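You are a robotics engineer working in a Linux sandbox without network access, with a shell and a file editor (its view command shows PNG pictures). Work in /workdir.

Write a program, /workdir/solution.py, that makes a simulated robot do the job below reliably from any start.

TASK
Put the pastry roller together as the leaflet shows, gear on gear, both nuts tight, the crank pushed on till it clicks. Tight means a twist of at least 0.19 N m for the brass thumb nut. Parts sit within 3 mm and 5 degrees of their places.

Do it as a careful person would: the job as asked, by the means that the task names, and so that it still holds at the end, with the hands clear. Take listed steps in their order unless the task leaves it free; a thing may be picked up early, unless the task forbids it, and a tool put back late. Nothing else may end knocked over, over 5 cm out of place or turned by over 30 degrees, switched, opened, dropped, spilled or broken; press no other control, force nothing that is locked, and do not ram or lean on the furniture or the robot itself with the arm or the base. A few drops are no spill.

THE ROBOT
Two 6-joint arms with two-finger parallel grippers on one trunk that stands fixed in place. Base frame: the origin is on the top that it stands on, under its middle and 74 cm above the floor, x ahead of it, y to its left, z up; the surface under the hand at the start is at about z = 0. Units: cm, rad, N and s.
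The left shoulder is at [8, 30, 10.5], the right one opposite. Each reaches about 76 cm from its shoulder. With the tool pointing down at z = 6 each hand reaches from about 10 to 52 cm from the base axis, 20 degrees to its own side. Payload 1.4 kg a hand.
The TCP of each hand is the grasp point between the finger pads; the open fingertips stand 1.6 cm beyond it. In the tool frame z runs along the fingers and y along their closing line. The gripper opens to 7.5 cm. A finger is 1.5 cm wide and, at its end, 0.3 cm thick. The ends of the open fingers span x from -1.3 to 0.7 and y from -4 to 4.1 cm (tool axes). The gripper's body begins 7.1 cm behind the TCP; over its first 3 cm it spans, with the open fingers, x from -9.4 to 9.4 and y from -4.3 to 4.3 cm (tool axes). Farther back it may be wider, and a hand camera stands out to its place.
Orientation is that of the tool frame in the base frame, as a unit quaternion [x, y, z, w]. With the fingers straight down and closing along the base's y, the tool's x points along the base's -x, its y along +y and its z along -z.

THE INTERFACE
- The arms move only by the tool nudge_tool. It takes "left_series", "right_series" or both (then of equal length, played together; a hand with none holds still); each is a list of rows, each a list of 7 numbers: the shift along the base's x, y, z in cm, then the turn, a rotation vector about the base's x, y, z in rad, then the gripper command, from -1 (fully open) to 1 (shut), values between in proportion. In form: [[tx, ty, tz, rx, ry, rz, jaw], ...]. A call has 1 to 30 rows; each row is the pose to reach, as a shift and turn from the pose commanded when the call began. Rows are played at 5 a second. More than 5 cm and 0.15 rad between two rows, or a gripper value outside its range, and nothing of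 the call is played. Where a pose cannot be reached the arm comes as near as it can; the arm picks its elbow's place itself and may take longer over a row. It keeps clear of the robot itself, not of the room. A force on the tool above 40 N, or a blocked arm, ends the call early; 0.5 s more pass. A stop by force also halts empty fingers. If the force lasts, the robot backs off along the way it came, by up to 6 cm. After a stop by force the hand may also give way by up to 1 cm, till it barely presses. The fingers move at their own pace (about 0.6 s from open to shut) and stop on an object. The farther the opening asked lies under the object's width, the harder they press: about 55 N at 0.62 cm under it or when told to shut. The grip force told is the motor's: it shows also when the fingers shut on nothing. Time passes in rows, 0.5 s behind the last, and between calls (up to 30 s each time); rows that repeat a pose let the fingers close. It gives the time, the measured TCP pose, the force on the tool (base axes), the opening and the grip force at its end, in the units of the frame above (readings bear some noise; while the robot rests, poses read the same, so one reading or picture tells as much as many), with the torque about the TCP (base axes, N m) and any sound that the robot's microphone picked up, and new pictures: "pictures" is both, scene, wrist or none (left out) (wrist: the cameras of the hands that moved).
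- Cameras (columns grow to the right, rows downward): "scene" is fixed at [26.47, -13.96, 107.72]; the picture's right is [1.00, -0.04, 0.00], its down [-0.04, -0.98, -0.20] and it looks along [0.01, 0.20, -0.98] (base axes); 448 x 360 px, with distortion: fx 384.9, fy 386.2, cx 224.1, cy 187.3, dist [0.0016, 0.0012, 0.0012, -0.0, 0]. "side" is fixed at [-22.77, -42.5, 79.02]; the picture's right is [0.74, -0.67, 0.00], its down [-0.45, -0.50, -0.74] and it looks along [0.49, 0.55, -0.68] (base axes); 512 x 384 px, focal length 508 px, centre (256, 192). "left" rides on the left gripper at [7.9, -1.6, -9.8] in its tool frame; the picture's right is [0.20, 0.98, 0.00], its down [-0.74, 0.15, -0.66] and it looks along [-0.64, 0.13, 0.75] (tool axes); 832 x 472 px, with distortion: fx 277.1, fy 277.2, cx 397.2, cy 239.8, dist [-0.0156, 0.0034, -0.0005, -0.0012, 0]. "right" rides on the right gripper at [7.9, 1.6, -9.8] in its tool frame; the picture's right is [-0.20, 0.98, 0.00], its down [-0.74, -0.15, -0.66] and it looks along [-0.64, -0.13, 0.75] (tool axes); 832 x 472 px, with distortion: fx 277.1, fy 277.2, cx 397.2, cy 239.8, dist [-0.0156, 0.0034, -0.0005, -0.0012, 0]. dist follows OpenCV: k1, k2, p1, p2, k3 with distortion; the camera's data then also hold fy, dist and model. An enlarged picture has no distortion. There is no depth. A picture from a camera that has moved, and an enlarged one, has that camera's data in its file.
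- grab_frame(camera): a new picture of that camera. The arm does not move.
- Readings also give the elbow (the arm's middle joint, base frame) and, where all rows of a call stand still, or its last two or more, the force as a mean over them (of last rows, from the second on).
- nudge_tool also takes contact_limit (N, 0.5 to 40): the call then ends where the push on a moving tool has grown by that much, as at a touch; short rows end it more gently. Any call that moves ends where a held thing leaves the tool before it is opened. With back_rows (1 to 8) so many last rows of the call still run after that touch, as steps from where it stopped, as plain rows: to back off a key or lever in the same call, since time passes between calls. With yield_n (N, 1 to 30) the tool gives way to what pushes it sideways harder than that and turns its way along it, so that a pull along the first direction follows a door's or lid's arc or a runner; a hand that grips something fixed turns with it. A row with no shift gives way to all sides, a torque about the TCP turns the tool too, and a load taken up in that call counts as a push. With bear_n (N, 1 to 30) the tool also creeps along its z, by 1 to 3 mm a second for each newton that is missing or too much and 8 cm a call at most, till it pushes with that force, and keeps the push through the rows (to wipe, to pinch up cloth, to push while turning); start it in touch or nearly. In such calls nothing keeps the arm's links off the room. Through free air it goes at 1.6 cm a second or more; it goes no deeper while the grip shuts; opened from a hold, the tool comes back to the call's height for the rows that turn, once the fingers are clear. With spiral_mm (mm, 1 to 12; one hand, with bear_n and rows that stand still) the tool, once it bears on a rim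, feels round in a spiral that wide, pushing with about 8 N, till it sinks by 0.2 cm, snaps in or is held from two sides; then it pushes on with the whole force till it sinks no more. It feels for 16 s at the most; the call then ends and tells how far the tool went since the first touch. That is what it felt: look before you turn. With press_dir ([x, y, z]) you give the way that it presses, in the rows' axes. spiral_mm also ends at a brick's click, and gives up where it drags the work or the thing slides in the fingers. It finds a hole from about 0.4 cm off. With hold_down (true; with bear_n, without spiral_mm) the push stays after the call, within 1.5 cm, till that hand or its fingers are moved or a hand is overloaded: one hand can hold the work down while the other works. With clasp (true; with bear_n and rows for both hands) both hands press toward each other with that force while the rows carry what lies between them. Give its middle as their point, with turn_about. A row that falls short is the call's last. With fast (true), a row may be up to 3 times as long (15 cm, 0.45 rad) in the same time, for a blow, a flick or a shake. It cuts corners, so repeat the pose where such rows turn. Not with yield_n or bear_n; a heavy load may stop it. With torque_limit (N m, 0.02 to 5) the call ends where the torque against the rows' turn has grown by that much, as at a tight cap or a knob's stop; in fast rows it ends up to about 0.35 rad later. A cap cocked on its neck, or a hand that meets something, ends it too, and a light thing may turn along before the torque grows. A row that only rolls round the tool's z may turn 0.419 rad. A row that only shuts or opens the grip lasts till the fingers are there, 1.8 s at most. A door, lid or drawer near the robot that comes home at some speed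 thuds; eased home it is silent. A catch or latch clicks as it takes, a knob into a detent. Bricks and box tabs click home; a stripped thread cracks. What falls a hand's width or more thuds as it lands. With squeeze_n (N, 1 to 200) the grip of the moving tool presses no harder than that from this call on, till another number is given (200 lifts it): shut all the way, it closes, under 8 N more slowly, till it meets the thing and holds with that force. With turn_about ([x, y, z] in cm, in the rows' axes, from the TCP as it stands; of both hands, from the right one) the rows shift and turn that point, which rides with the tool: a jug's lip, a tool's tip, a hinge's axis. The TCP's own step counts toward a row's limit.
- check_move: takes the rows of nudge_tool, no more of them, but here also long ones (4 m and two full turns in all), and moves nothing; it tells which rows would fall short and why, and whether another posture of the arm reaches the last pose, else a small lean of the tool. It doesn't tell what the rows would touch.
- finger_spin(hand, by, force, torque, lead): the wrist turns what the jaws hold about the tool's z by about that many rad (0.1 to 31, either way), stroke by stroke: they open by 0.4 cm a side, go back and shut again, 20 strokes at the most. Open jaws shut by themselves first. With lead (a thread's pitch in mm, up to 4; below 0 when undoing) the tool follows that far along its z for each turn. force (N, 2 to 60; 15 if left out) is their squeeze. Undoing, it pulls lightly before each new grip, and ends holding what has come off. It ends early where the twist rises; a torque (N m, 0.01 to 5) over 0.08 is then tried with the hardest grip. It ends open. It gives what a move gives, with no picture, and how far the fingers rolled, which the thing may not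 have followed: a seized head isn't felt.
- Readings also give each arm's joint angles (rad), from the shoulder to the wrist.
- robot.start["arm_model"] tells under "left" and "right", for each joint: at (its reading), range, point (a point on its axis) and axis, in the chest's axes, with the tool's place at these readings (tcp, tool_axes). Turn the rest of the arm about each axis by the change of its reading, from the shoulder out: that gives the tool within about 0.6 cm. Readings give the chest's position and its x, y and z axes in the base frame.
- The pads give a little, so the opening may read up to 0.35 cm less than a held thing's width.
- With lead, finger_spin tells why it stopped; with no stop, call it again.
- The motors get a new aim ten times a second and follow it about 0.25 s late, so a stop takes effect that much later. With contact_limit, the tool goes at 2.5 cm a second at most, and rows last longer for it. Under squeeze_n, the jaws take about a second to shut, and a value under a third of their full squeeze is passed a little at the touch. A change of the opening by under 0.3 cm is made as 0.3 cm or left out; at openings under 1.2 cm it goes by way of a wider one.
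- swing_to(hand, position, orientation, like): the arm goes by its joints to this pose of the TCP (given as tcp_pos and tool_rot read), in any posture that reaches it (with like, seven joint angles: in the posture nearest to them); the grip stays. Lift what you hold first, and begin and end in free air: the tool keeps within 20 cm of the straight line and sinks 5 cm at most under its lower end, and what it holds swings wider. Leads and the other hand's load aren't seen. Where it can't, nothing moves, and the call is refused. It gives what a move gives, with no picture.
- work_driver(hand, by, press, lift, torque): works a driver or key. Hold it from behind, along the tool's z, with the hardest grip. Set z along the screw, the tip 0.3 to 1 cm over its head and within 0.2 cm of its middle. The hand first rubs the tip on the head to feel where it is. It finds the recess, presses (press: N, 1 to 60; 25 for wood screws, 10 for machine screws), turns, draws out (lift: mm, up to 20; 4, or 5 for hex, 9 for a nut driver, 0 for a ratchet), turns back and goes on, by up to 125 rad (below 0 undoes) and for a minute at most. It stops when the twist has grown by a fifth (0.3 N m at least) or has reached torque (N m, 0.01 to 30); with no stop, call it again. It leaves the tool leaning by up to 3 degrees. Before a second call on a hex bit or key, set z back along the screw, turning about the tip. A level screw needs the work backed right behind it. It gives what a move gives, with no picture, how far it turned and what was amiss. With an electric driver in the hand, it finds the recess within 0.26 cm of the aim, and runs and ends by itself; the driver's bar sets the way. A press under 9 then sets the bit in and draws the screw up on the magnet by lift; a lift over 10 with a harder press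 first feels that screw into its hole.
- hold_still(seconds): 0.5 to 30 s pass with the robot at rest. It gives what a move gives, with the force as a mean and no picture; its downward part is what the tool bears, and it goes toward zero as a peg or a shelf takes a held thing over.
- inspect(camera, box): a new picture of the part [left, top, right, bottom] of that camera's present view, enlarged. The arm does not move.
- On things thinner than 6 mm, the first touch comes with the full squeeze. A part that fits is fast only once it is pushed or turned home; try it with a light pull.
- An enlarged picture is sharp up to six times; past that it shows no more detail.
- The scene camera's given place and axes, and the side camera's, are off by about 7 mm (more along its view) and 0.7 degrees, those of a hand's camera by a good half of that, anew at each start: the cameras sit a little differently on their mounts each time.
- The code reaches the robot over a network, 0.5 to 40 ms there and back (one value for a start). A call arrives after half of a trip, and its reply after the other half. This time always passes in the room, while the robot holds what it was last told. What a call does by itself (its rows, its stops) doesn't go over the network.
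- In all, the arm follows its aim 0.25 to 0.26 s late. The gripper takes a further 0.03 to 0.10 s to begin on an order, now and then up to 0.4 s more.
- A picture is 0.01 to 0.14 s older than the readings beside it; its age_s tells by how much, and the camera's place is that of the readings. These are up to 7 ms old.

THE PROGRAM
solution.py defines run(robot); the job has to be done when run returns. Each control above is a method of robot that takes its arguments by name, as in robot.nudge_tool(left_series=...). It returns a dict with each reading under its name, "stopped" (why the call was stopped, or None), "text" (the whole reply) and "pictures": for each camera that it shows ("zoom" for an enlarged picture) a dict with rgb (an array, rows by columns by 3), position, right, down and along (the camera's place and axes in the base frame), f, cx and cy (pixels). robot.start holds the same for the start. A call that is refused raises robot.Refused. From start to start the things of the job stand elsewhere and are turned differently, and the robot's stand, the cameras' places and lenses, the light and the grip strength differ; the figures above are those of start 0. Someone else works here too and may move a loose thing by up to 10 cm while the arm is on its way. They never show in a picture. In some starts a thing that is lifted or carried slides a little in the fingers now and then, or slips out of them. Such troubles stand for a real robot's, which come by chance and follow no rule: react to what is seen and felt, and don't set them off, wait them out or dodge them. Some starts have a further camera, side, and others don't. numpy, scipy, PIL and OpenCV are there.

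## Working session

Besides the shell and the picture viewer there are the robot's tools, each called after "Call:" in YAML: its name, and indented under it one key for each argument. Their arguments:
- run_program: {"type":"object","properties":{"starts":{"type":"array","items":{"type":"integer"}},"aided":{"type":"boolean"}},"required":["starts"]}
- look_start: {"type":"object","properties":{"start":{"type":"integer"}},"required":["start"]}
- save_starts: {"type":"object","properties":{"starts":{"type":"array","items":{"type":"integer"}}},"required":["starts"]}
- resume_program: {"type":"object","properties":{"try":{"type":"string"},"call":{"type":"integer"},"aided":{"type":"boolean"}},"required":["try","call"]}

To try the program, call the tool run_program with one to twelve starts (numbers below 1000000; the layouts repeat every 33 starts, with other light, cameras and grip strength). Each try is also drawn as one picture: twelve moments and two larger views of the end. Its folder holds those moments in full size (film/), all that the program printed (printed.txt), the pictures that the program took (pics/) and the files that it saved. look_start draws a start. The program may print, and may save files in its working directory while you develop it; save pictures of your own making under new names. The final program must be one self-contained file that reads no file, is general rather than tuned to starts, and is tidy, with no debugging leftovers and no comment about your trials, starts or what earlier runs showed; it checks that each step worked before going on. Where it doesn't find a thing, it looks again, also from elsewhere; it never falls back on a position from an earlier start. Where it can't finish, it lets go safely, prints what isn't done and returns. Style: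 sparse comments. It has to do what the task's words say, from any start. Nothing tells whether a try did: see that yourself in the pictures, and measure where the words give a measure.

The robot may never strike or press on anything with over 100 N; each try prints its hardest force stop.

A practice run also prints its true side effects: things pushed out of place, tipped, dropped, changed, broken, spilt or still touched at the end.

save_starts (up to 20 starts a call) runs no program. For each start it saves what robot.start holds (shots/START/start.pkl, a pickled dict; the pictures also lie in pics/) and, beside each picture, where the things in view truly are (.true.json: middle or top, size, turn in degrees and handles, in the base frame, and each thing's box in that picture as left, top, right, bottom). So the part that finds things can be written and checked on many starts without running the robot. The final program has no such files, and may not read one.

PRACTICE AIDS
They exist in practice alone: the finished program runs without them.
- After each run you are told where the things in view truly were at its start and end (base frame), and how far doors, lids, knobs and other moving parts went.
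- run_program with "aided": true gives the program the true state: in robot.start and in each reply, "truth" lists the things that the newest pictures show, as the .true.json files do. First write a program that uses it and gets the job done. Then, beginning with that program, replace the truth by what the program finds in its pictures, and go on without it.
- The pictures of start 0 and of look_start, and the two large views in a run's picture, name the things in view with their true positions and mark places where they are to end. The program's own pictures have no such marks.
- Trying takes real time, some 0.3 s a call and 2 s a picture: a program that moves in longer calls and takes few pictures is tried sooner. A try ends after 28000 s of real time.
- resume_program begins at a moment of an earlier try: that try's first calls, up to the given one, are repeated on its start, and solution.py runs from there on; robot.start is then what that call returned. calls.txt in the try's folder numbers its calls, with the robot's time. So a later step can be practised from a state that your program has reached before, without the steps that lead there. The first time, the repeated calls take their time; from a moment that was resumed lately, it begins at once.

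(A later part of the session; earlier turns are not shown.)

```bash
cd /workdir && cat src/4_vision.py src/5_arm.py
```

```text
# ------------------------------------------------------------------ vision

COLOURS = {
    'green': lambda r, g, b: (g - r - 0.12) / 0.12,
    'red': lambda r, g, b: (r - g - 0.3) / 0.15,
    'brass': lambda r, g, b: np.maximum((g - b - 0.26) / 0.15, np.minimum((g - 5.3) / 0.15, 0.7)),
    'wood': lambda r, g, b: (r - b - 0.22) / 0.12,
    'black': lambda r, g, b: (4.65 - np.maximum(r, g)) / 0.25,
    'steel': lambda r, g, b: np.minimum((0.24 - np.abs(r - b)) / 0.1, (0.22 - np.abs(r - g)) / 0.1),
}


class Picture:
    """An undistorted picture with its camera. hand and blockers: (model, pose) pairs that hide things."""

    def __init__(self, data, camera=None, hand=(), white=(1, 1, 1)):
        self.rgb = (data['rgb'] * (np.mean(white) / np.array(white))).astype(np.float32)
        self.f = np.array([data['f'], data.get('fy', data['f'])])
        self.c = np.array([data['cx'], data['cy']])
        if data.get('dist') is not None:
            K = np.array([[self.f[0], 0, self.c[0] - 0.5], [0, self.f[1], self.c[1] - 0.5], Z])
            maps = cv2.initUndistortRectifyMap(K, np.array(data['dist'], float), None, K,
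                                               self.rgb.shape[1::-1], cv2.CV_32FC1)
            self.rgb = cv2.remap(self.rgb, *maps, cv2.INTER_CUBIC, borderMode=cv2.BORDER_REPLICATE).clip(0)
        if camera is None:
            u, _, v = np.linalg.svd(np.array([data['right'], data['down'], data['along']]).T)
            camera = pose(u @ v, data['position'])
        self.camera, self.hand, self.blockers = camera, list(hand), []
        self.size = np.array(self.rgb.shape[1::-1])
        self.cache = {}

    def project(self, points):
        """Pixels of points given in the camera's frame."""
        return self.f * points[..., :2] / np.maximum(points[..., 2:], 1) + self.c

    def inside(self, pixels, border=3):
        return np.all((pixels > border) & (pixels < self.size - border), -1)

    def scale(self, point):
        """Pixels per cm at a point."""
        return self.f[0] / max(4, apply(inv(self.camera), point[None])[0, 2])

    def layer(self, kind, level):
        """A map of the picture, shrunk by 2 ** level."""
        if (kind, level) not in self.cache:
            if kind == 'rgb':
                size = np.round(self.size / 2 ** level).astype(int)
                image = cv2.GaussianBlur(cv2.resize(self.rgb, size, interpolation=cv2.INTER_AREA), (0, 0), 0.7)
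            elif kind == 'edges':
                image = np.log(self.layer('rgb', level) + 25)
                slope = cv2.Sobel(image, -1, 1, 0) / 4 + 1j * cv2.Sobel(image, -1, 0, 1) / 4
                doubled = np.sum(slope ** 2, -1)
                doubled /= np.abs(doubled) + 0.08 ** 2
                image = cv2.GaussianBlur(np.dstack([doubled.real, doubled.imag]).astype(np.float32), (0, 0), 0.9)
            elif kind == 'open':
                image = np.ones(self.layer('rgb', level).shape[:2], np.float32)
                for model, T in self.hand:
                    for corners in model.corners[:6 if model.contour else 1]:
                        pixels = self.project(apply(inv(self.camera) @ T, corners)) / 2 ** level
                        cv2.fillConvexPoly(image, cv2.convexHull(pixels.astype(np.int32)), 0)
                image = cv2.erode(image, np.ones((3, 3)))
            else:
                image = COLOURS[kind](*np.moveaxis(np.log(self.layer('rgb', level) + 10), -1, 0)).clip(0, 1)
            self.cache[kind, level] = image
        return self.cache[kind, level]

    def sample(self, kind, level, pixels):
        image = self.layer(kind, level)
        at = (pixels * (np.array(image.shape[1::-1]) / self.size) - 0.5).astype(np.float32)
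        values = cv2.remap(image, at.reshape(len(at), -1, 2), None, cv2.INTER_LINEAR,
                           borderMode=cv2.BORDER_REPLICATE)
        return values.reshape(pixels.shape[:-1] + image.shape[2:])

    def hidden(self, points):
        """Whether a blocker stands before points of the base frame."""
        hidden, eye = np.zeros(len(points), bool), self.camera[:3, 3]
        for model, T in self.hand + self.blockers:
            own = apply(inv(T), np.vstack([eye, points]))
            rays = own[1:] - own[0]
            along = np.clip(rays @ (model.centre - own[0]) / np.sum(rays ** 2, 1), 0, 1)
            near = ~hidden & (norm(own[0] + along[:, None] * rays - model.centre) < model.radius + 0.2)
            if near.any():
                hidden[near] = model.hides(own[0], own[1:][near], model.halo)
        return hidden

    def visible(self, model, T):
        """The edge points of a model that can be seen, with their tangents, in its own frame."""
        eye = (inv(T) @ self.camera)[:3, 3]
        points, seen = outline(model.edges, eye, model.contour)
        local = apply(inv(self.camera) @ T, points)
        seen &= self.inside(self.project(local)) & (local[:, 2] > 2)
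        seen[seen] = ~model.hides(eye, points[seen], -0.02 - model.bevel)
        seen[seen] = ~self.hidden(apply(T, points[seen]))
        return points[seen], model.edges[seen, 3:6]

    def normals(self, M, points, tangents):
        """Pixels and picture normals of edge points; M takes them to the camera's frame."""
        pixels = self.project(apply(M, points))
        along = unit(self.project(apply(M, points + 0.01 * tangents)) - pixels)
        return pixels, np.stack([-along[..., 1], along[..., 0]], -1)

    def nearest_edges(self, pixels, normals, reach):
        """How far along each normal the likeliest edge lies, in pixels, and how clear it is."""
        level = int(np.clip(np.log2(reach / 3.5), 0, 4))
        step = 2.0 ** level
        offsets = np.arange(-np.ceil(reach / step) - 2, np.ceil(reach / step) + 2.1, 0.5) * step
        sideways = np.array([-1.5, 0, 1.5])[:, None] * step * (normals[:, None, ::-1] * [1, -1])
        profile = self.sample('rgb', level, (pixels[:, None] + offsets[:, None] * normals[:, None])[:, :, None]
                              + sideways[:, None]).mean(2)
        slope = norm(profile[:, 4:] - profile[:, :-4])
        contrast = (slope / (profile[:, 2:-2].mean(-1) + 25))[:, 1:-1]
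        before, here, after, offsets = slope[:, :-2], slope[:, 1:-1], slope[:, 2:], offsets[3:-3]
        merit = ((here >= before) & (here > after)) * np.sqrt(contrast.clip(0, 0.5)) * np.exp(-(offsets / reach) ** 2)
        best = np.arange(len(pixels)), merit.argmax(1)
        fine = (before - after)[best] / np.minimum((before - 2 * here + after)[best], -1e-6)
        clear = np.clip((contrast[best] - 0.04) / 0.15, 0, 1) * (merit[best] > 0)
        return offsets[best[1]] + 0.25 * step * fine, clear


def edge_equations(picture, model, T, reach):
    """Linear equations for a step of the pose that brings its edges onto the picture's."""
    points, tangents = picture.visible(model, T)
    if len(points) < 8:
        return None
    M = inv(picture.camera) @ T
    pixels, normals = picture.normals(M, points, tangents)
    local = apply(M, points)
    scale = picture.f[0] / np.median(local[:, 2])
    reach = max(2.0, reach * scale)
    misses, clear = picture.nearest_edges(pixels, normals, reach)
    pull = np.c_[normals, -np.sum(normals * local[:, :2], 1) / local[:, 2]] * picture.f[0] / local[:, 2:] @ M[:3, :3]
    noise = np.hypot(max(0.35, reach / 8), 0.008 * scale)
    return np.c_[pull, np.cross(points, pull)] / noise, misses / noise, clear * min(1, 40 / len(points))


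def fit(pictures, model, T, spread, reach, prior=None):
    """Pulls a model onto the edges of pictures. spread is the covariance about the prior pose.

    Returns the pose, what the pictures told of it (an information matrix) and the share of edges found."""
    prior, belief = T if prior is None else prior, np.linalg.inv(spread)
    finest = 2 / max(p.scale(apply(T, model.centre[None])[0]) for p in pictures)
    told, found = np.zeros((6, 6)), 0.0
    for reach in np.geomspace(max(reach, finest), finest, 3 + int(2.2 * np.log2(max(1, reach / finest)))):
        rows = [e for e in (edge_equations(p, model, T, reach) for p in pictures) if e]
        if not rows:
            return T, told * 0, 0.0
        J, misses, clear = map(np.concatenate, zip(*rows))
        off, step = twist(inv(prior) @ T), np.zeros(6)
        for width in (6, 4, 3, 2, 2, 2):
            weights = clear / (1 + ((misses - J @ step) / width) ** 2) ** 2
            told = J.T * weights @ J
            step = np.linalg.solve(told + belief, J.T * weights @ misses - belief @ off)
        T = T @ untwist(step)
        found = weights.sum() / sum(min(40, len(r[1])) for r in rows)
    return T, told, found


def spread_of(shifts, turns, centre=(0, 0, 0), axes=AXES):
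    """Covariance of a pose from standard deviations along and about given axes through a centre."""
    A = np.kron(np.eye(2), axes)
    A[:3, 3:] = np.cross(centre, axes.T).T
    return A @ np.diag(np.r_[np.ones(3) * shifts, np.ones(3) * turns] ** 2) @ A.T


def weight_of(told, shifts, turns):
    """Scales a pose's error to units of its noise: that of the fit, and some more."""
    return np.linalg.cholesky(inv(inv(told + 0.1 * np.eye(6)) + spread_of(shifts, turns))).T


def thinned(array, most):
    return array[np.linspace(0, len(array) - 1, min(most, len(array))).astype(int)]


def evidence(picture, model, poses, blur, samples=160):
    """For each pose: how well edges and colours agree, and the share of the model that is in view."""
    edges, skin, colours = (thinned(a, n) for a, n in ((model.edges, samples), (model.skin, samples // 2),
                                                       (model.colours, samples // 2)))
    seen = inv(picture.camera) @ poses
    centres = apply(seen, model.centre[None])[:, 0]
    near = picture.inside(picture.project(centres), -model.radius * picture.f[0] / norm(centres)[:, None])
    near, results = np.flatnonzero(near & (centres[:, 2] > 3)), np.zeros((3, len(poses)))
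    if not len(near):
        return results
    level = int(np.clip(np.log2(blur * picture.f[0] / np.median(centres[near, 2])), 0, 4))
    for picks in np.array_split(near, len(near) // 2000 + 1):
        M = seen[picks]
        eyes = inv(M)[:, :3, 3]
        points, facing = outline(edges, eyes, model.contour)
        pixels, n = picture.normals(M, points, edges[:, 3:6])
        weights = facing * picture.inside(pixels) * picture.sample('open', 1, pixels)
        field = picture.sample('edges', level, pixels)
        agree = field[..., 0] * (n[..., 0] ** 2 - n[..., 1] ** 2) + field[..., 1] * 2 * n[..., 0] * n[..., 1]
        edge = np.sum(agree * weights, 1) / np.maximum(weights.sum(1), 0.6 * facing.sum(1) + 1)
        in_view = weights.sum(1) / (facing.sum(1) + 1e-6)
        pixels = picture.project(apply(M, skin[:, :3]))
        facing = (np.sum((eyes[:, None] - skin[:, :3]) * skin[:, 3:], -1) > 0) & (colours != '')
        weights, shade = facing * picture.inside(pixels) * picture.sample('open', 1, pixels), 0
        for colour in set(colours) - {''}:
            shade = shade + np.sum((picture.sample(colour, level, pixels) * weights)[:, colours == colour], 1)
        results[:, picks] = edge, shade / np.maximum(weights.sum(1), 0.6 * facing.sum(1) + 1), in_view
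    return results


def merit(pictures, model, poses, blur, samples=160):
    edge, shade, in_view = np.moveaxis([evidence(p, model, poses, blur, samples) for p in pictures], 1, 0)
    sharpness = np.array([1 / norm(poses[:, :3, 3] - p.camera[:3, 3]) for p in pictures])
    return np.average(edge + 0.4 * shade, 0, (in_view * sharpness) ** 2 + 1e-12)


def capture(pictures, model, T, spread, blur, tries=600):
    """Random search about a pose, narrowing on what looks best."""
    random, mean, belief = np.random.default_rng(0), np.zeros(6), np.linalg.inv(spread)
    for share in (1, 0.8, 0.6, 0.45, 0.35):
        steps = mean + random.normal(size=(tries, 6)) @ np.linalg.cholesky(spread).T
        steps[0] = mean
        merits = merit(pictures, model, T @ untwist(steps), blur * share)
        best = steps[np.argsort(0.002 * np.sum(steps @ belief * steps, 1) - merits)[:tries // 25]]
        mean, spread = best[0], np.cov(best.T) * 0.7 + spread * 0.08
    return T @ untwist(mean)


def grid(xs, ys, step):
    return np.array(list(itertools.product(np.arange(*xs, step), np.arange(*ys, step))))


def search(pictures, kind, region, most, taken=(), rests=None):
    """The likeliest distinct poses of a kind of thing lying in a region, beside the things taken; best first."""
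    spots, poses = grid(*region, kind.step), []
    for thing in taken:
        spots = spots[~thing.covers(spots)]
    for rest in rests or kind.rests:
        anchor = apply(rest, np.array([kind.anchor]))[0]
        points = np.c_[spots, np.full(len(spots), anchor[2])]
        shade, seen = 0, 0.2
        for picture in pictures:
            local = apply(inv(picture.camera), points)
            pixels = picture.project(local)[:, None]
            weight = (picture.inside(pixels) * picture.sample('open', 1, pixels))[:, 0] * (local[:, 2] > 3)
            shade, seen = shade + weight * picture.sample(kind.colour, 0, pixels)[:, 0], seen + weight
        picks = [i for i in np.argsort(-shade / seen)[:2000] if shade[i] > 0.15 * seen[i]]
        yaws = np.linspace(0, kind.period, int(kind.period * kind.model.radius / kind.step / 1.3) + 1, endpoint=False)
        poses += [flat(*spots[picks].T, np.full(len(picks), yaw)) @ shift(-anchor[0], -anchor[1], 0) @ rest
                  for yaw in yaws if picks]
    if not poses:
        return []
    poses, best = np.vstack(poses), []
    for samples, blur, keep in ((40, 0.9, 1500), (160, 0.6, 300)):
        poses = poses[np.argsort(-merit(pictures, kind.model, poses, blur * kind.step, samples))[:keep]]
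    for T in poses:
        if len(best) < most and all(kind.apart(T, other) > 2.5 * kind.step for other in best):
            best.append(T)
    return best


def lying(T, shifts, yaw, height=0.25, tilt=0.7 * DEG):
    """The covariance of a thing that lies on a level top."""
    return spread_of((shifts, shifts, height), (tilt, tilt, yaw), axes=T[:3, :3].T)


def locate(pictures, kind, region, most, taken=(), rests=None, blur=0.3):
    """Things of a kind in a region, each with a score, best first."""
    found = []
    for T in search(pictures, kind, region, most, taken, rests):
        spread = lying(T, kind.step, 1.5 * kind.step / kind.model.radius, 0.15, 0.3 * DEG)
        T = fit(pictures, kind.model, capture(pictures, kind.model, T, spread, 2 * blur, 200), spread, blur)[0]
        found.append(Thing(kind, T, merit(pictures, kind.model, T[None], blur, 300)[0]))
    return sorted(found, key=lambda thing: -thing.score)


def around(points, margin):
    return np.c_[points.min(0) - margin, points.max(0) + margin][:2]


# -------------------------------------------------------------------- arms

TREMBLE = np.linspace(FRICTION_LAG + [0.007, 0, 0, 0.002, 0.006, 0.006], 0.5 * FRICTION_LAG, 12)
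TREMBLE *= np.cos(np.arange(12) * np.pi / 2)[:, None]


class Arm:
    """One arm. Joint angles are as the motors read them; poses are true ones, by the calibration."""

    def __init__(self, cell, side):
        self.cell, self.side = cell, side
        self.sign = 1 if side == 'left' else -1
        start = cell.robot.start
        self.base = shift(np.array(start['chest position']).round(1) * [1, 1, 0] + [6, 30 * self.sign, 0])
        self.take(start)
        view = Picture(start['pictures'][side])
        self.lens = view.f, view.c, view.size
        self.given_mount = inv(forward(self.base, self.q)) @ view.camera
        self.white = np.median(view.rgb[-70:, 330:470].reshape(-1, 3), 0)
        self.housing = camera_model(self.given_mount)
        self.sightings, self.finger_sighting = [], None
        self.calibrate(np.zeros(18))
        self.postures = np.random.default_rng(0).uniform([-1.4, -1, -1, 0.3, -1.1, -1.95], [1.4, 0.8, 1, 1.45, 1.1, 1.95],
                                                         (80000, 6))
        self.eyes, self.used = forward(self.base, self.postures) @ self.given_mount, []
        self.goal, self.aim = self.q.copy(), self.q.copy()
        self.parked = np.array([self.sign, -0.3, -0.05, 1.35, 0, 0])
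        self.lead, self.trim = np.zeros(6), np.zeros(6)
        self.width, self.held, self.grip = min(self.opening, 7.5), None, None

    def calibrate(self, errors):
        self.errors, self.offset = errors, errors[:6]
        self.stand, self.mount = self.base @ untwist(errors[6:12]), self.given_mount @ untwist(errors[12:])

    def take(self, reply):
        self.reading = {key[len(self.side) + 1:]: value for key, value in reply.items() if key.startswith(self.side)}
        self.q = inverse(self.base, pose(Rotation.from_quat(self.reading['tool_rot']).as_matrix(),
                                         self.reading['tcp_pos']))
        self.opening = self.reading['opening']

    def links(self, q):
        return chain(self.stand, q + self.offset + FLEX * gravity_torque(chain(self.base, q)))

    def pose_at(self, q):
        return self.links(q)[..., 6, :, :]

    def joints_for(self, T):
        q = inverse(self.stand, T) - self.offset
        return q - FLEX * gravity_torque(chain(self.base, q))

    def nearest(self, T):
        """Joint angles that reach the position of T, leaning the tool as far as the limits demand."""
        for _ in range(8):
            q = np.clip(self.joints_for(T), LOW + 0.04, HIGH - 0.04)
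            T = pose(self.pose_at(q)[..., :3, :3], T[..., :3, 3])
        return q

    @property
    def tool(self):
        return self.pose_at(self.q)

    @property
    def camera(self):
        return self.tool @ self.mount

    def hand(self, tools, opening=None):
        opening = self.opening if opening is None else opening
        return [(fingers_model(round(opening * 10) / 10), tools), (PALM, tools), (self.housing, tools)]

    def body(self, q, opening=None, load=True):
        links = self.links(q)
        tools = links[..., 6, :, :]
        parts = self.hand(tools, opening) + [(ARM_LINKS[i], links[..., i, :, :]) for i in (1, 2, 3)]
        return parts + ([(self.held.model, tools @ self.grip)] if self.held and load else [])

    def gaps(self, q, opening=None, ignore=(), load=True, most=2.0, planning=False):
        """For each posture, the least gap to the things, the table and the robot itself."""
        body, other = self.body(q, opening, load), self.cell.other(self)
        rest = other.body(other.parked if planning else other.q) + [(ARM_LINKS[0], other.stand)]
        return np.minimum.reduce([clearance(body, self.cell.things(ignore), most),
                                  clearance(body, rest, most + 3, floor=False) - 3,
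                                  clearance(body[:3], [(ARM_LINKS[0], self.stand)], most)])

    # Moving

    def yielding(self, q, point, force, torque=(0, 0, 0)):
        """How far the aims must lie beyond the joints to exert a force at a point, and a torque."""
        J = jacobian(self.links(q), point)
        return np.einsum('...wj,...w->...j', J, np.concatenate(np.broadcast_arrays(force, torque), -1)) / STIFFNESS

    def play(self, path, extra=0.0, lead=True, settle=False, **options):
        """Plays joint angles as rows, aiming ahead for friction and weight. Returns the last reply.

        With settle it ends in a dying tremble, which centres the joints in their friction and backlash."""
        path, aims = np.atleast_2d(path), []
        for q in path:
            self.lead = np.clip(self.lead + 3 * (q - self.goal), -FRICTION_LAG, FRICTION_LAG) * lead
            self.goal = q
            aims.append(q + self.lead + self.trim)
        if settle:
            path, aims = np.vstack([path, self.goal + 0 * TREMBLE]), np.vstack([aims, self.goal + self.trim + TREMBLE])
            self.lead = np.zeros(6)
        aims = aims + np.zeros_like(path) + extra
        if self.held:
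            centres = apply(self.pose_at(path) @ self.grip, self.held.model.centre[None])[:, 0]
            aims += self.yielding(path, centres, self.held.kind.weight * Z)
        aims = np.clip(aims, LOW + 0.003, HIGH - 0.003)
        steps = np.diff(forward(self.base, np.vstack([self.aim, aims])), axis=0)
        parts = np.maximum(norm(steps[:, :3, 3]) / 4.5, norm(steps[:, :3, :3].reshape(-1, 9)) / 0.18).astype(int) + 1
        aims = np.vstack([np.linspace(a, b, n + 1)[1:] for a, b, n in zip(np.vstack([self.aim, aims]), aims, parts)])
        while len(aims):
            now, poses = forward(self.base, self.aim), forward(self.base, aims[:30])
            turns = rotvec(poses[:, :3, :3] @ now[:3, :3].T)
            n = np.argmax(np.r_[norm(turns), 9] > 2.2)
            rows = np.c_[poses[:, :3, 3] - now[:3, 3], turns, np.full(len(poses), 1 - self.width / 3.75)][:n]
            reply = self.cell.call('nudge_tool', **{self.side + '_series': rows.tolist()}, **options)
            self.aim, aims = aims[n - 1], aims[n:]
            if reply['stopped']:
                self.forget_aim()
                break
        return reply

    def forget_aim(self):
        self.goal, self.aim, self.lead = self.q.copy(), self.q + self.trim, np.zeros(6)

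    def paced(self, corners, step):
        """Rows along joint-space corners, about step cm apart, starting and ending gently."""
        fine = np.vstack([np.linspace(a, b, 12)[:-1] for a, b in zip(corners, corners[1:])] + [corners[-1]])
        moves = np.diff(forward(self.base, fine), axis=0)
        lengths = np.maximum(norm(moves[:, :3, 3]), 24 * norm(moves[:, :3, :3].reshape(-1, 9)))
        way = np.r_[0, np.cumsum(np.maximum(lengths, 25 * np.abs(np.diff(fine, axis=0)).max(1)) + 1e-6)]
        n = int(way[-1] / step + 1.9)
        pace = np.minimum(np.minimum(np.arange(1, n + 1), np.arange(n, 0, -1)), 2.5)
        return np.array([np.interp(np.cumsum(pace) / pace.sum() * way[-1], way, joint) for joint in fine.T]).T

    def line(self, T, step=1.0, **options):
        """Moves the tool straight to a pose."""
        corners = self.nearest(between(self.pose_at(self.goal), T, np.linspace(0, 1, 7)[1:]))
        return self.play(np.vstack([self.paced(np.vstack([self.goal, corners]), step), corners[-1]]), **options)

    def raised(self, q, height):
        T = self.pose_at(q)
        return self.nearest(shift(0, 0, max(0, height - T[2, 3])) @ T)

    def travel(self, q, ignore=(), settle=False):
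        """Moves to joint angles along a way that keeps clear of everything."""
        ends = np.array([self.goal, q])
        opening = max(self.opening, self.width)
        tips, room = self.pose_at(ends)[:, :3, 3], self.gaps(ends, opening, ignore)
        random = np.random.default_rng(0)
        nodes = list(ends) + [self.raised(end, z) for end in ends for z in (12, 21, 29)]
        nodes += [self.raised(ends[0] + share * (ends[1] - ends[0]) + random.normal(0, 0.3, 6), 27)
                  for share in random.random(14)]

        def free(i, j):
            path = self.paced(np.array([nodes[i], nodes[j]]), 1.5)
            places = self.pose_at(path)[:, :3, 3]
            away = norm(places[:, None] - tips)
            high = places[:, 2] >= np.minimum((tips[:, 2] - 1 + 0.3 * away).min(1), 11)
            needed = np.minimum((room - 0.15 + 0.2 * away).min(1), 1.8)
            return high.all() and np.all(self.gaps(path, opening, ignore) >= needed)

        reply = self.play(np.vstack([self.paced(shortest_way(nodes, free), 2.6 if self.held else 3.6), q]), settle=settle)
        if reply['stopped'] and not self.held:
            raise Failed(f'the {self.side} arm was stopped: {reply["stopped"]}')
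        return reply

    def reach(self, T, tolerance=0.05):
        """Comes to rest at a pose close by, trimming the aim by what it misses."""
        for gain in (0.8, 0.5, 0.4):
            self.line(T, settle=True)
            self.learn(gain)
            if norm(self.miss() * [1, 1, 0.5]) < tolerance:
                break

    def learn(self, gain):
        say('    learn', self.miss(), (self.goal - self.q) * 1000, self.trim * 1000)
        self.trim = np.clip(self.trim + gain * (self.goal - self.q), -0.04, 0.04)

    def miss(self):
        """From where the fingertips should be to where they are."""
        return np.subtract(*apply(self.pose_at(np.array([self.q, self.goal])), 1.6 * Z[None])[:, 0])

    def park(self):
        if norm(self.parked - self.goal) > 0.1:
            self.travel(self.parked)

    def jaws(self, width, **options):
        self.width = float(np.clip(width, 0, 7.5))
        return self.play([self.goal] * 3, **options)

    # Seeing

    def look(self, points=None, margin=0.0):
        """A picture of the hand's camera; with points, enlarged on them with a margin in cm."""
        if points is None:
            data = self.cell.call('grab_frame', camera=self.side)['pictures'][self.side]
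        else:
            f, c, size = self.lens
            local = apply(inv(self.camera), np.atleast_2d(points))
            depth = np.maximum(local[:, 2:], 3)
            low = (f * (local[:, :2] - margin) / depth + c).min(0).clip(0, size - 40)
            high = (f * (local[:, :2] + margin) / depth + c).max(0).clip(low + 30, size)
            box = [int(edge) for edge in (*low, *high)]
            data = self.cell.call('inspect', camera=self.side, box=box)['pictures']['zoom']
        picture = Picture(data, self.camera, self.hand(self.tool)[:2], self.white)
        picture.arm, picture.q = self, self.q
        return picture

    def update(self, picture):
        """Places one of its pictures anew, by the present calibration."""
        tool = self.pose_at(picture.q)
        picture.camera, picture.hand = tool @ self.mount, [(model, tool) for model, _ in picture.hand]

    def face(self, points, near, far, variety=0.0):
        """Goes where the camera, near to far away, sees points well; variety favours postures not used before."""
        rays = points.mean(0) - self.eyes[:, :3, 3]
        aimed = np.sum(self.eyes[:, :3, 2] * unit(rays), 1) > 0.8
        picks = np.flatnonzero(aimed & (norm(rays) > near) & (norm(rays) < far) & (unit(rays)[:, 2] < -0.45))
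        q, cameras = self.postures[picks], self.eyes[picks]
        local = apply(inv(cameras), points)
        u, v = np.moveaxis(local[..., :2] / np.maximum(local[..., 2:], 0.1), -1, 0)
        beside_fingers = np.abs(u) > 0.25 + 0.7 * v + self.width / 12 * (v > -0.25)
        free = (np.abs(u) < 1.2) & (v > -0.7) & (v < 0.4) & (beside_fingers | (v < -0.25))
        sight = np.mean(free * (cameras[:, None, 2, 3] - points[:, 2]) * near / norm(local) ** 2, 1) * free.mean(1)
        novelty = norm(q[:, None] - self.postures[self.used])
        novelty += norm(cameras[:, None, :3, 3] - self.eyes[self.used, :3, 3]) / 12
        score = sight + variety * novelty.min(1, initial=4) * (sight > 0.2) - 0.02 * norm(q - self.goal)
        order = np.argsort(-score)[:400]
        order = order[self.gaps(q[order], most=2.5) >= 2.5] if len(order) else order
        if not len(order):
            raise Failed(f'no view for the {self.side} camera')
        self.used.append(picks[order[0]])
        self.travel(q[order[0]], settle=True)
```

```bash
cd /workdir && cat src/6_cell.py src/7_frame.py
```

```text
# ---------------------------------------------------------------- the cell

TABLE = (12, 52), (-70, 66)
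TRAYS = {'narrow tray': [name for name in ('nut', 'cap', 'pressure block', 'spacer', 'bearing') for _ in range(2)],
         'wide tray': ['short roller', 'short roller', 'crank', 'feed table']}


class Cell:
    """The arms and what is known of the things on the table."""

    def __init__(self, robot):
        self.robot = robot
        self.arms = [Arm(self, 'left'), Arm(self, 'right')]
        self.frame, self.trays, self.parts, self.fixtures = None, [], [], [TRUNK, UNSEEN]

    def call(self, name, **arguments):
        reply = getattr(self.robot, name)(**arguments)
        if 'left_tcp_pos' in reply:
            for arm in self.arms:
                arm.take(reply)
        return reply

    def other(self, arm):
        return self.arms[arm is self.arms[0]]

    def things(self, ignore=()):
        """The model and pose of all that stands on the table."""
        ignore = [None, *ignore] + [arm.held for arm in self.arms]
        return [(model, np.eye(4)) for model in self.fixtures] + [
            (thing.model, thing.pose) for thing in [self.frame] + self.trays + self.parts if thing not in ignore]

    # Calibration: joint offsets, the arms' stands and the cameras' mounts, from the fingers and the frame

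    def sight_fingers(self, arm):
        tips = np.array([(0, side * y, z) for side in (-1, 1) for y, z in ((4, 1.6), (5, -3))])
        picture, model = arm.look(apply(arm.tool, tips), 1.2), fingers_model(round(arm.opening, 1))
        picture.camera, picture.hand = arm.given_mount, []
        spread = spread_of(0.4, 0.4 * DEG, arm.mount[:3, 3])
        T = capture([picture], model, np.eye(4), spread, 0.3)
        T, told, found = fit([picture], model, T, spread, 0.15, np.eye(4))
        if found > 0.5:
            arm.finger_sighting = inv(arm.given_mount) @ T, weight_of(told, 0.04, 0.3 * DEG)
            arm.width = 0.0

    def sight_frame(self, picture):
        """Looks for the frame in one picture whose camera may be some degrees off."""
        picture.arm.update(picture)
        known = picture.arm.sightings
        region = np.add.outer(self.frame.pose[:2, 3], (-6, 6)) if known else TABLE
        results = [(0, None, None)]
        for T in ([self.frame.pose] if known else []) + search([picture], KINDS['frame'], region, 4):
            spread = spread_of(0.4, 2.5 * DEG, (inv(T) @ picture.camera)[:3, 3]) + spread_of(0.5, 1.5 * DEG)
            T = capture([picture], FRAME, T, spread, 0.7, 400)
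            for reach in (0.7, 0.3):
                T, told, found = fit([picture], FRAME, T, 16 * spread, reach)
            results.append((found * min(1, evidence(picture, FRAME, T[None], 0.2)[2, 0] / 0.6), T, told))
            if known and results[-1][0] > 0.5:
                break
        found, T, told = max(results, key=lambda result: result[0])
        if found > 0.45:
            picture.arm.sightings.append((picture.q, inv(picture.camera) @ T, weight_of(told, 0.04, 0.12 * DEG)))
            self.frame = self.frame or Thing(KINDS['frame'], T)
            self.calibrate()

    def calibrate(self):
        def misses(x):
            rows = [(x[:36].reshape(2, 18) / ERROR_SIZES).ravel()]
            for arm, errors in zip(self.arms, x[:36].reshape(2, 18)):
                arm.calibrate(errors)
                if arm.finger_sighting:
                    rows.append(arm.finger_sighting[1] @ twist(inv(arm.mount @ arm.finger_sighting[0])))
                if arm.sightings:
                    q, seen, weights = map(np.array, zip(*arm.sightings))
                    off = twist(inv(arm.pose_at(q) @ arm.mount @ seen) @ flat(*x[36:], FEET))
                    rows.append(np.einsum('nij,nj->ni', weights, off).ravel())
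            return np.concatenate(rows)

        x = np.r_[self.arms[0].errors, self.arms[1].errors, self.frame.pose[:2, 3], heading(self.frame.pose)]
        for loss in ('soft_l1', 'cauchy'):
            x = least_squares(misses, x, loss=loss, f_scale=2, x_scale='jac', max_nfev=25).x
        self.frame.pose = flat(*x[36:], FEET)
        misses(x)

    # Survey

    def survey(self):
        for arm in self.arms:
            arm.line(shift(0, 0, max(2, 22 - arm.tool[2, 3])) @ arm.tool, 2.5)
        for arm in self.arms:
            arm.park()
        pictures = self.look_over(0)
        for _ in range(2):
            pictures += [] if self.frame else self.look_over(0.2)
        if not self.frame:
            raise Failed('the frame was not found')
        for arm in self.arms:
            for _ in range(12):
                if len(arm.sightings) < 7 or not arm.finger_sighting:
                    arm.face(thinned(self.frame.points, 30), 24, 38, 0.4)
                    if not arm.finger_sighting:
                        self.sight_fingers(arm)
                    self.sight_frame(arm.look(self.frame.points if arm.sightings else None, 2))
            arm.park()
            if len(arm.sightings) < 4:
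                raise Failed(f'the {arm.side} camera could not make out the frame')
        for picture in pictures:
            picture.arm.update(picture)
        self.find_parts(pictures)
        self.fixtures = [TRUNK, FAR_SIDE]

    def look_over(self, variety):
        pictures = []
        for arm in self.arms:
            for y in (48, 26, 6):
                spots = grid((18, 50), (y - 18, y + 19), 6) * [1, arm.sign]
                arm.face(np.c_[spots, np.ones(len(spots))], 34, 48, variety)
                if not arm.finger_sighting:
                    self.sight_fingers(arm)
                    arm.play(arm.goal, settle=True)
                pictures.append(arm.look())
            arm.park()
        for picture in pictures[::-1]:
            self.sight_frame(picture)
        return pictures

    def nearer(self, point):
        return min(self.arms, key=lambda arm: norm(arm.stand[:2, 3] - point[:2]))

    def view(self, region, count):
        """Pictures of a region of the table from fresh viewpoints."""
        spots = grid(*region, 5)
        points = np.vstack([np.c_[spots, np.full(len(spots), z)] for z in (0, 5)])
        arm, pictures = self.nearer(region.mean(1)), []
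        self.other(arm).park()
        for _ in range(count):
            arm.face(points, 30, 45, 0.08)
            pictures.append(arm.look(points, 3))
        return pictures

    def find_parts(self, overviews):
        for name, contents in TRAYS.items():
            trays = locate(overviews, KINDS[name], ((22, 44), TABLE[1]), 4, [self.frame] + self.trays, blur=0.5)
            self.trays += [tray for tray in trays[:1] if tray.score > 0.55]
            region = around(trays[0].points, 0) if trays else np.array(TABLE)
            pictures, wanted = [], list(contents)
            for margin in (0, 5, 12, 40):
                region = np.clip(region + [-margin, margin], *np.array(TABLE).T[..., None])
                pictures += self.view(region, 2) + (overviews if margin == 12 else [])
                wanted = [name for name in wanted if not self.find(KINDS[name], pictures, region)]
                if not wanted:
                    break
            else:
                raise Failed(f'not found: {", ".join(wanted)}')
            if 'short roller' in contents:
                rollers = [part for part in self.parts if part.kind.name == 'short roller']
                longer = max(rollers, key=lambda part: merit(pictures, AXLE_END, part.pose[None], 0.2)[0])
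                longer.kind, longer.model = KINDS['long roller'], LONG_ROLLER

    def find(self, kind, pictures, region):
        known = [self.frame] + self.parts
        for thing in locate(pictures, kind, region, 6, known):
            if thing.score > kind.least and not any(other.covers(thing.centre) for other in known):
                self.parts.append(thing)
                return True
        return False

    def place_frame(self, T):
        self.frame.pose = T
        for part in self.parts:
            if part.seat is not None:
                part.pose = T @ part.seat

    def see_frame(self, arm):
        picture = arm.look(self.frame.points, 2)
        T = self.frame.pose
        spread = lying(T, 0.8, 4 * DEG, 0.2, 0.5 * DEG)
        T, _, found = fit([picture], FRAME, capture([picture], FRAME, T, spread, 0.6), spread, 0.4, T)
        say('see_frame', found, twist(inv(self.frame.pose) @ T))
        self.place_frame(flat(*T[:2, 3], heading(T), FEET))


# -------------------------------------------------------- moving the frame
# Lifted a little by one cheek, the frame turns on its far edge or slides lengthwise, like a wheelbarrow.

RIM = np.array([p for p in itertools.product(np.linspace(-10.5, 10.5, 8), np.linspace(-7, 7, 6), [0])
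                if abs(p[0]) > 10 or abs(p[1]) > 6])
STUDS = np.array([(-CHEEK, STUD, 0), (CHEEK, STUD, 0)])
MOVES = [(side, shift(-10.5 * side, 0, 0) @ flat(way, 0, angle * DEG) @ shift(10.5 * side, 0, 0))
         for side in (-1, 1) for way, angle in ((2, 0), (-2, 0), (0, 6), (0, -6))]
CHEEK_GRIPS = grips((0, 180), (0.2, 8.6), (-15, 0, 15))


def handy(cell, T, slack):
    """Whether the frame stands where one arm reaches well over both studs, with room for the crank."""
    crank = apply(T, np.array([(17, SLOT, 0)]))[0]
    return norm(crank) > 18 - slack and crank[0] < 38 + slack and any(
        np.abs(norm(apply(T, STUDS)[:, :2] - arm.stand[:2, 3]) - 26.5).max() < slack for arm in cell.arms)


def frame_route(cell):
    """The moves, as (number, pose after it), that bring the frame to a handy place."""
    spots = grid((-10, 80), (-90, 90), 0.5)
    spots = np.c_[spots, np.full(len(spots), 0.3)]
    room = np.min([model.distance(apply(inv(T), spots)) for model, T in cell.things([cell.frame])
                   + [(ARM_LINKS[0], arm.stand) for arm in cell.arms]], 0).reshape(180, 360)
    stands = np.array([arm.stand[:2, 3] for arm in cell.arms])

    def gap(T):
        return room[tuple(np.round(2 * apply(T, RIM)[:, :2] + (20, 180)).astype(int).T)].min()

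    least, tie = min(gap(cell.frame.pose) - 0.3, 1), itertools.count()
    queue, seen = [(0, next(tie), [(-9, cell.frame.pose)])], set()
    while queue:
        cost, _, route = heapq.heappop(queue)
        last, T = route[-1]
        key = last // 4, round(T[0, 3] / 1.5), round(T[1, 3] / 1.5), round(heading(T) / (6 * DEG))
        if key in seen:
            continue
        seen.add(key)
        if handy(cell, T, 3) and gap(T) > 1.5:
            return route[1:]
        for number, (side, move) in enumerate(MOVES):
            cheek = apply(np.array([T, T @ move]), np.array([(side * CHEEK, SLOT, 0)]))[..., :2]
            if np.all(np.abs(norm(cheek - stands) - 28) < 12, 0).any() and (free := gap(T @ move)) > least:
                price = 1 + 2 * (number != last) + 8 * (number // 4 != last // 4) + max(0, 2.5 - free) ** 2
                heapq.heappush(queue, (cost + price, next(tie), route + [(number, T @ move)]))
    raise Failed('there is no room to move the frame')


def walk_frame(cell, arm, route):
    """Follows a route with the frame in the hand, adding as much force as its friction turns out to need."""
    grip, extra = inv(cell.frame.pose) @ arm.tool, np.zeros(6)
    height, width = arm.tool[2, 3], arm.opening

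    def pull(T, force):
        nonlocal extra
        q = arm.nearest(T)
        before, extra = extra, arm.yielding(q, T[:3, 3], force)
        arm.play(np.linspace(arm.goal, q, 6)[1:], np.linspace(before, extra, 6)[1:], lead=False)
        0 and say('walk', force, -arm.miss(), rotvec(T[:3, :3] @ arm.tool[:3, :3].T) / DEG, arm.reading['force'], arm.opening)
        return -arm.miss() * [1, 1, 0]

    pull(shift(0, 0, 0.6) @ arm.tool, 12 * Z)
    for (number, T), (previous, _) in zip(route, [(None, None)] + route):
        target = shift(0, 0, 0.6) @ T @ grip
        if number != previous:
            force = 12 * Z + (7 if number % 4 < 2 else 2) * unit((target - arm.tool)[:3, 3] * [1, 1, 0])
        for _ in range(6):
            miss = pull(target, force)
            force = force + 1.3 * miss
            if norm(miss) < 1 or abs(arm.opening - width) > 0.12:
                break
        if norm(miss) > 1.5 or abs(arm.opening - width) > 0.12:
            break
    for _ in range(2):
        pull(shift(0, 0, height - arm.tool[2, 3]) @ arm.tool, 0 * Z)
    yaw = wrap(heading(arm.tool[:, 1:]) - heading(grip[:, 1:]))
    cell.place_frame(flat(*(arm.tool[:3, 3] - rot(yaw * Z) @ grip[:3, 3])[:2], yaw, FEET))


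def move_frame(cell):
    for _ in range(10):
        if handy(cell, cell.frame.pose, 5):
            return
        route = frame_route(cell)
        say('route', [n for n, _ in route], route[-1][1][:2, 3], heading(route[-1][1]) / DEG)
        side = MOVES[route[0][0]][0]
        route = list(itertools.takewhile(lambda step: MOVES[step[0]][0] == side, route))
        poses, choices = np.array([cell.frame.pose] + [T for _, T in route]), []
        for arm in cell.arms:
            arm.park()
        for arm, grip in itertools.product(cell.arms, shift(side * CHEEK, SLOT, 0) @ CHEEK_GRIPS):
            q = arm.joints_for(poses @ grip)
            count = np.argmin(np.r_[(leeway(q) > 0.1) & (arm.gaps(q, 7.5, [cell.frame]) > 1), False])
            if count > 1 and arm.gaps(q[:1], 7.5)[0] > 0.15:
                choices.append((count + np.minimum(leeway(q[:count]), 0.3).min() - 0.4 * norm(grip[:2, 2]),
                                count, arm, grip))
        if not choices:
            raise Failed('no hand can take hold of the frame')
        _, count, arm, grip = max(choices, key=lambda choice: choice[0])
        say('frame grip', arm.side, count, len(route), grip[:3, 3], grip[:3, 0])
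        arm.width = 7.5
        arm.travel(arm.nearest(shift(0, 0, 8.5) @ cell.frame.pose @ grip), settle=True)
        cell.see_frame(arm)
        arm.reach(shift(0, 0, 5.3) @ cell.frame.pose @ grip, 0.1)
        arm.line(cell.frame.pose @ grip)
        say('down', arm.miss())
        if norm(arm.miss()) < 0.8:
            arm.jaws(0)
            walk_frame(cell, arm, route[:count - 1])
            arm.jaws(7.5)
        arm.line(shift(0, 0, 8.5) @ arm.tool, 1.5)
        cell.see_frame(arm)
        say('frame', cell.frame.pose[:2, 3], heading(cell.frame.pose) / DEG)
    raise Failed('the frame could not be brought within reach')
```

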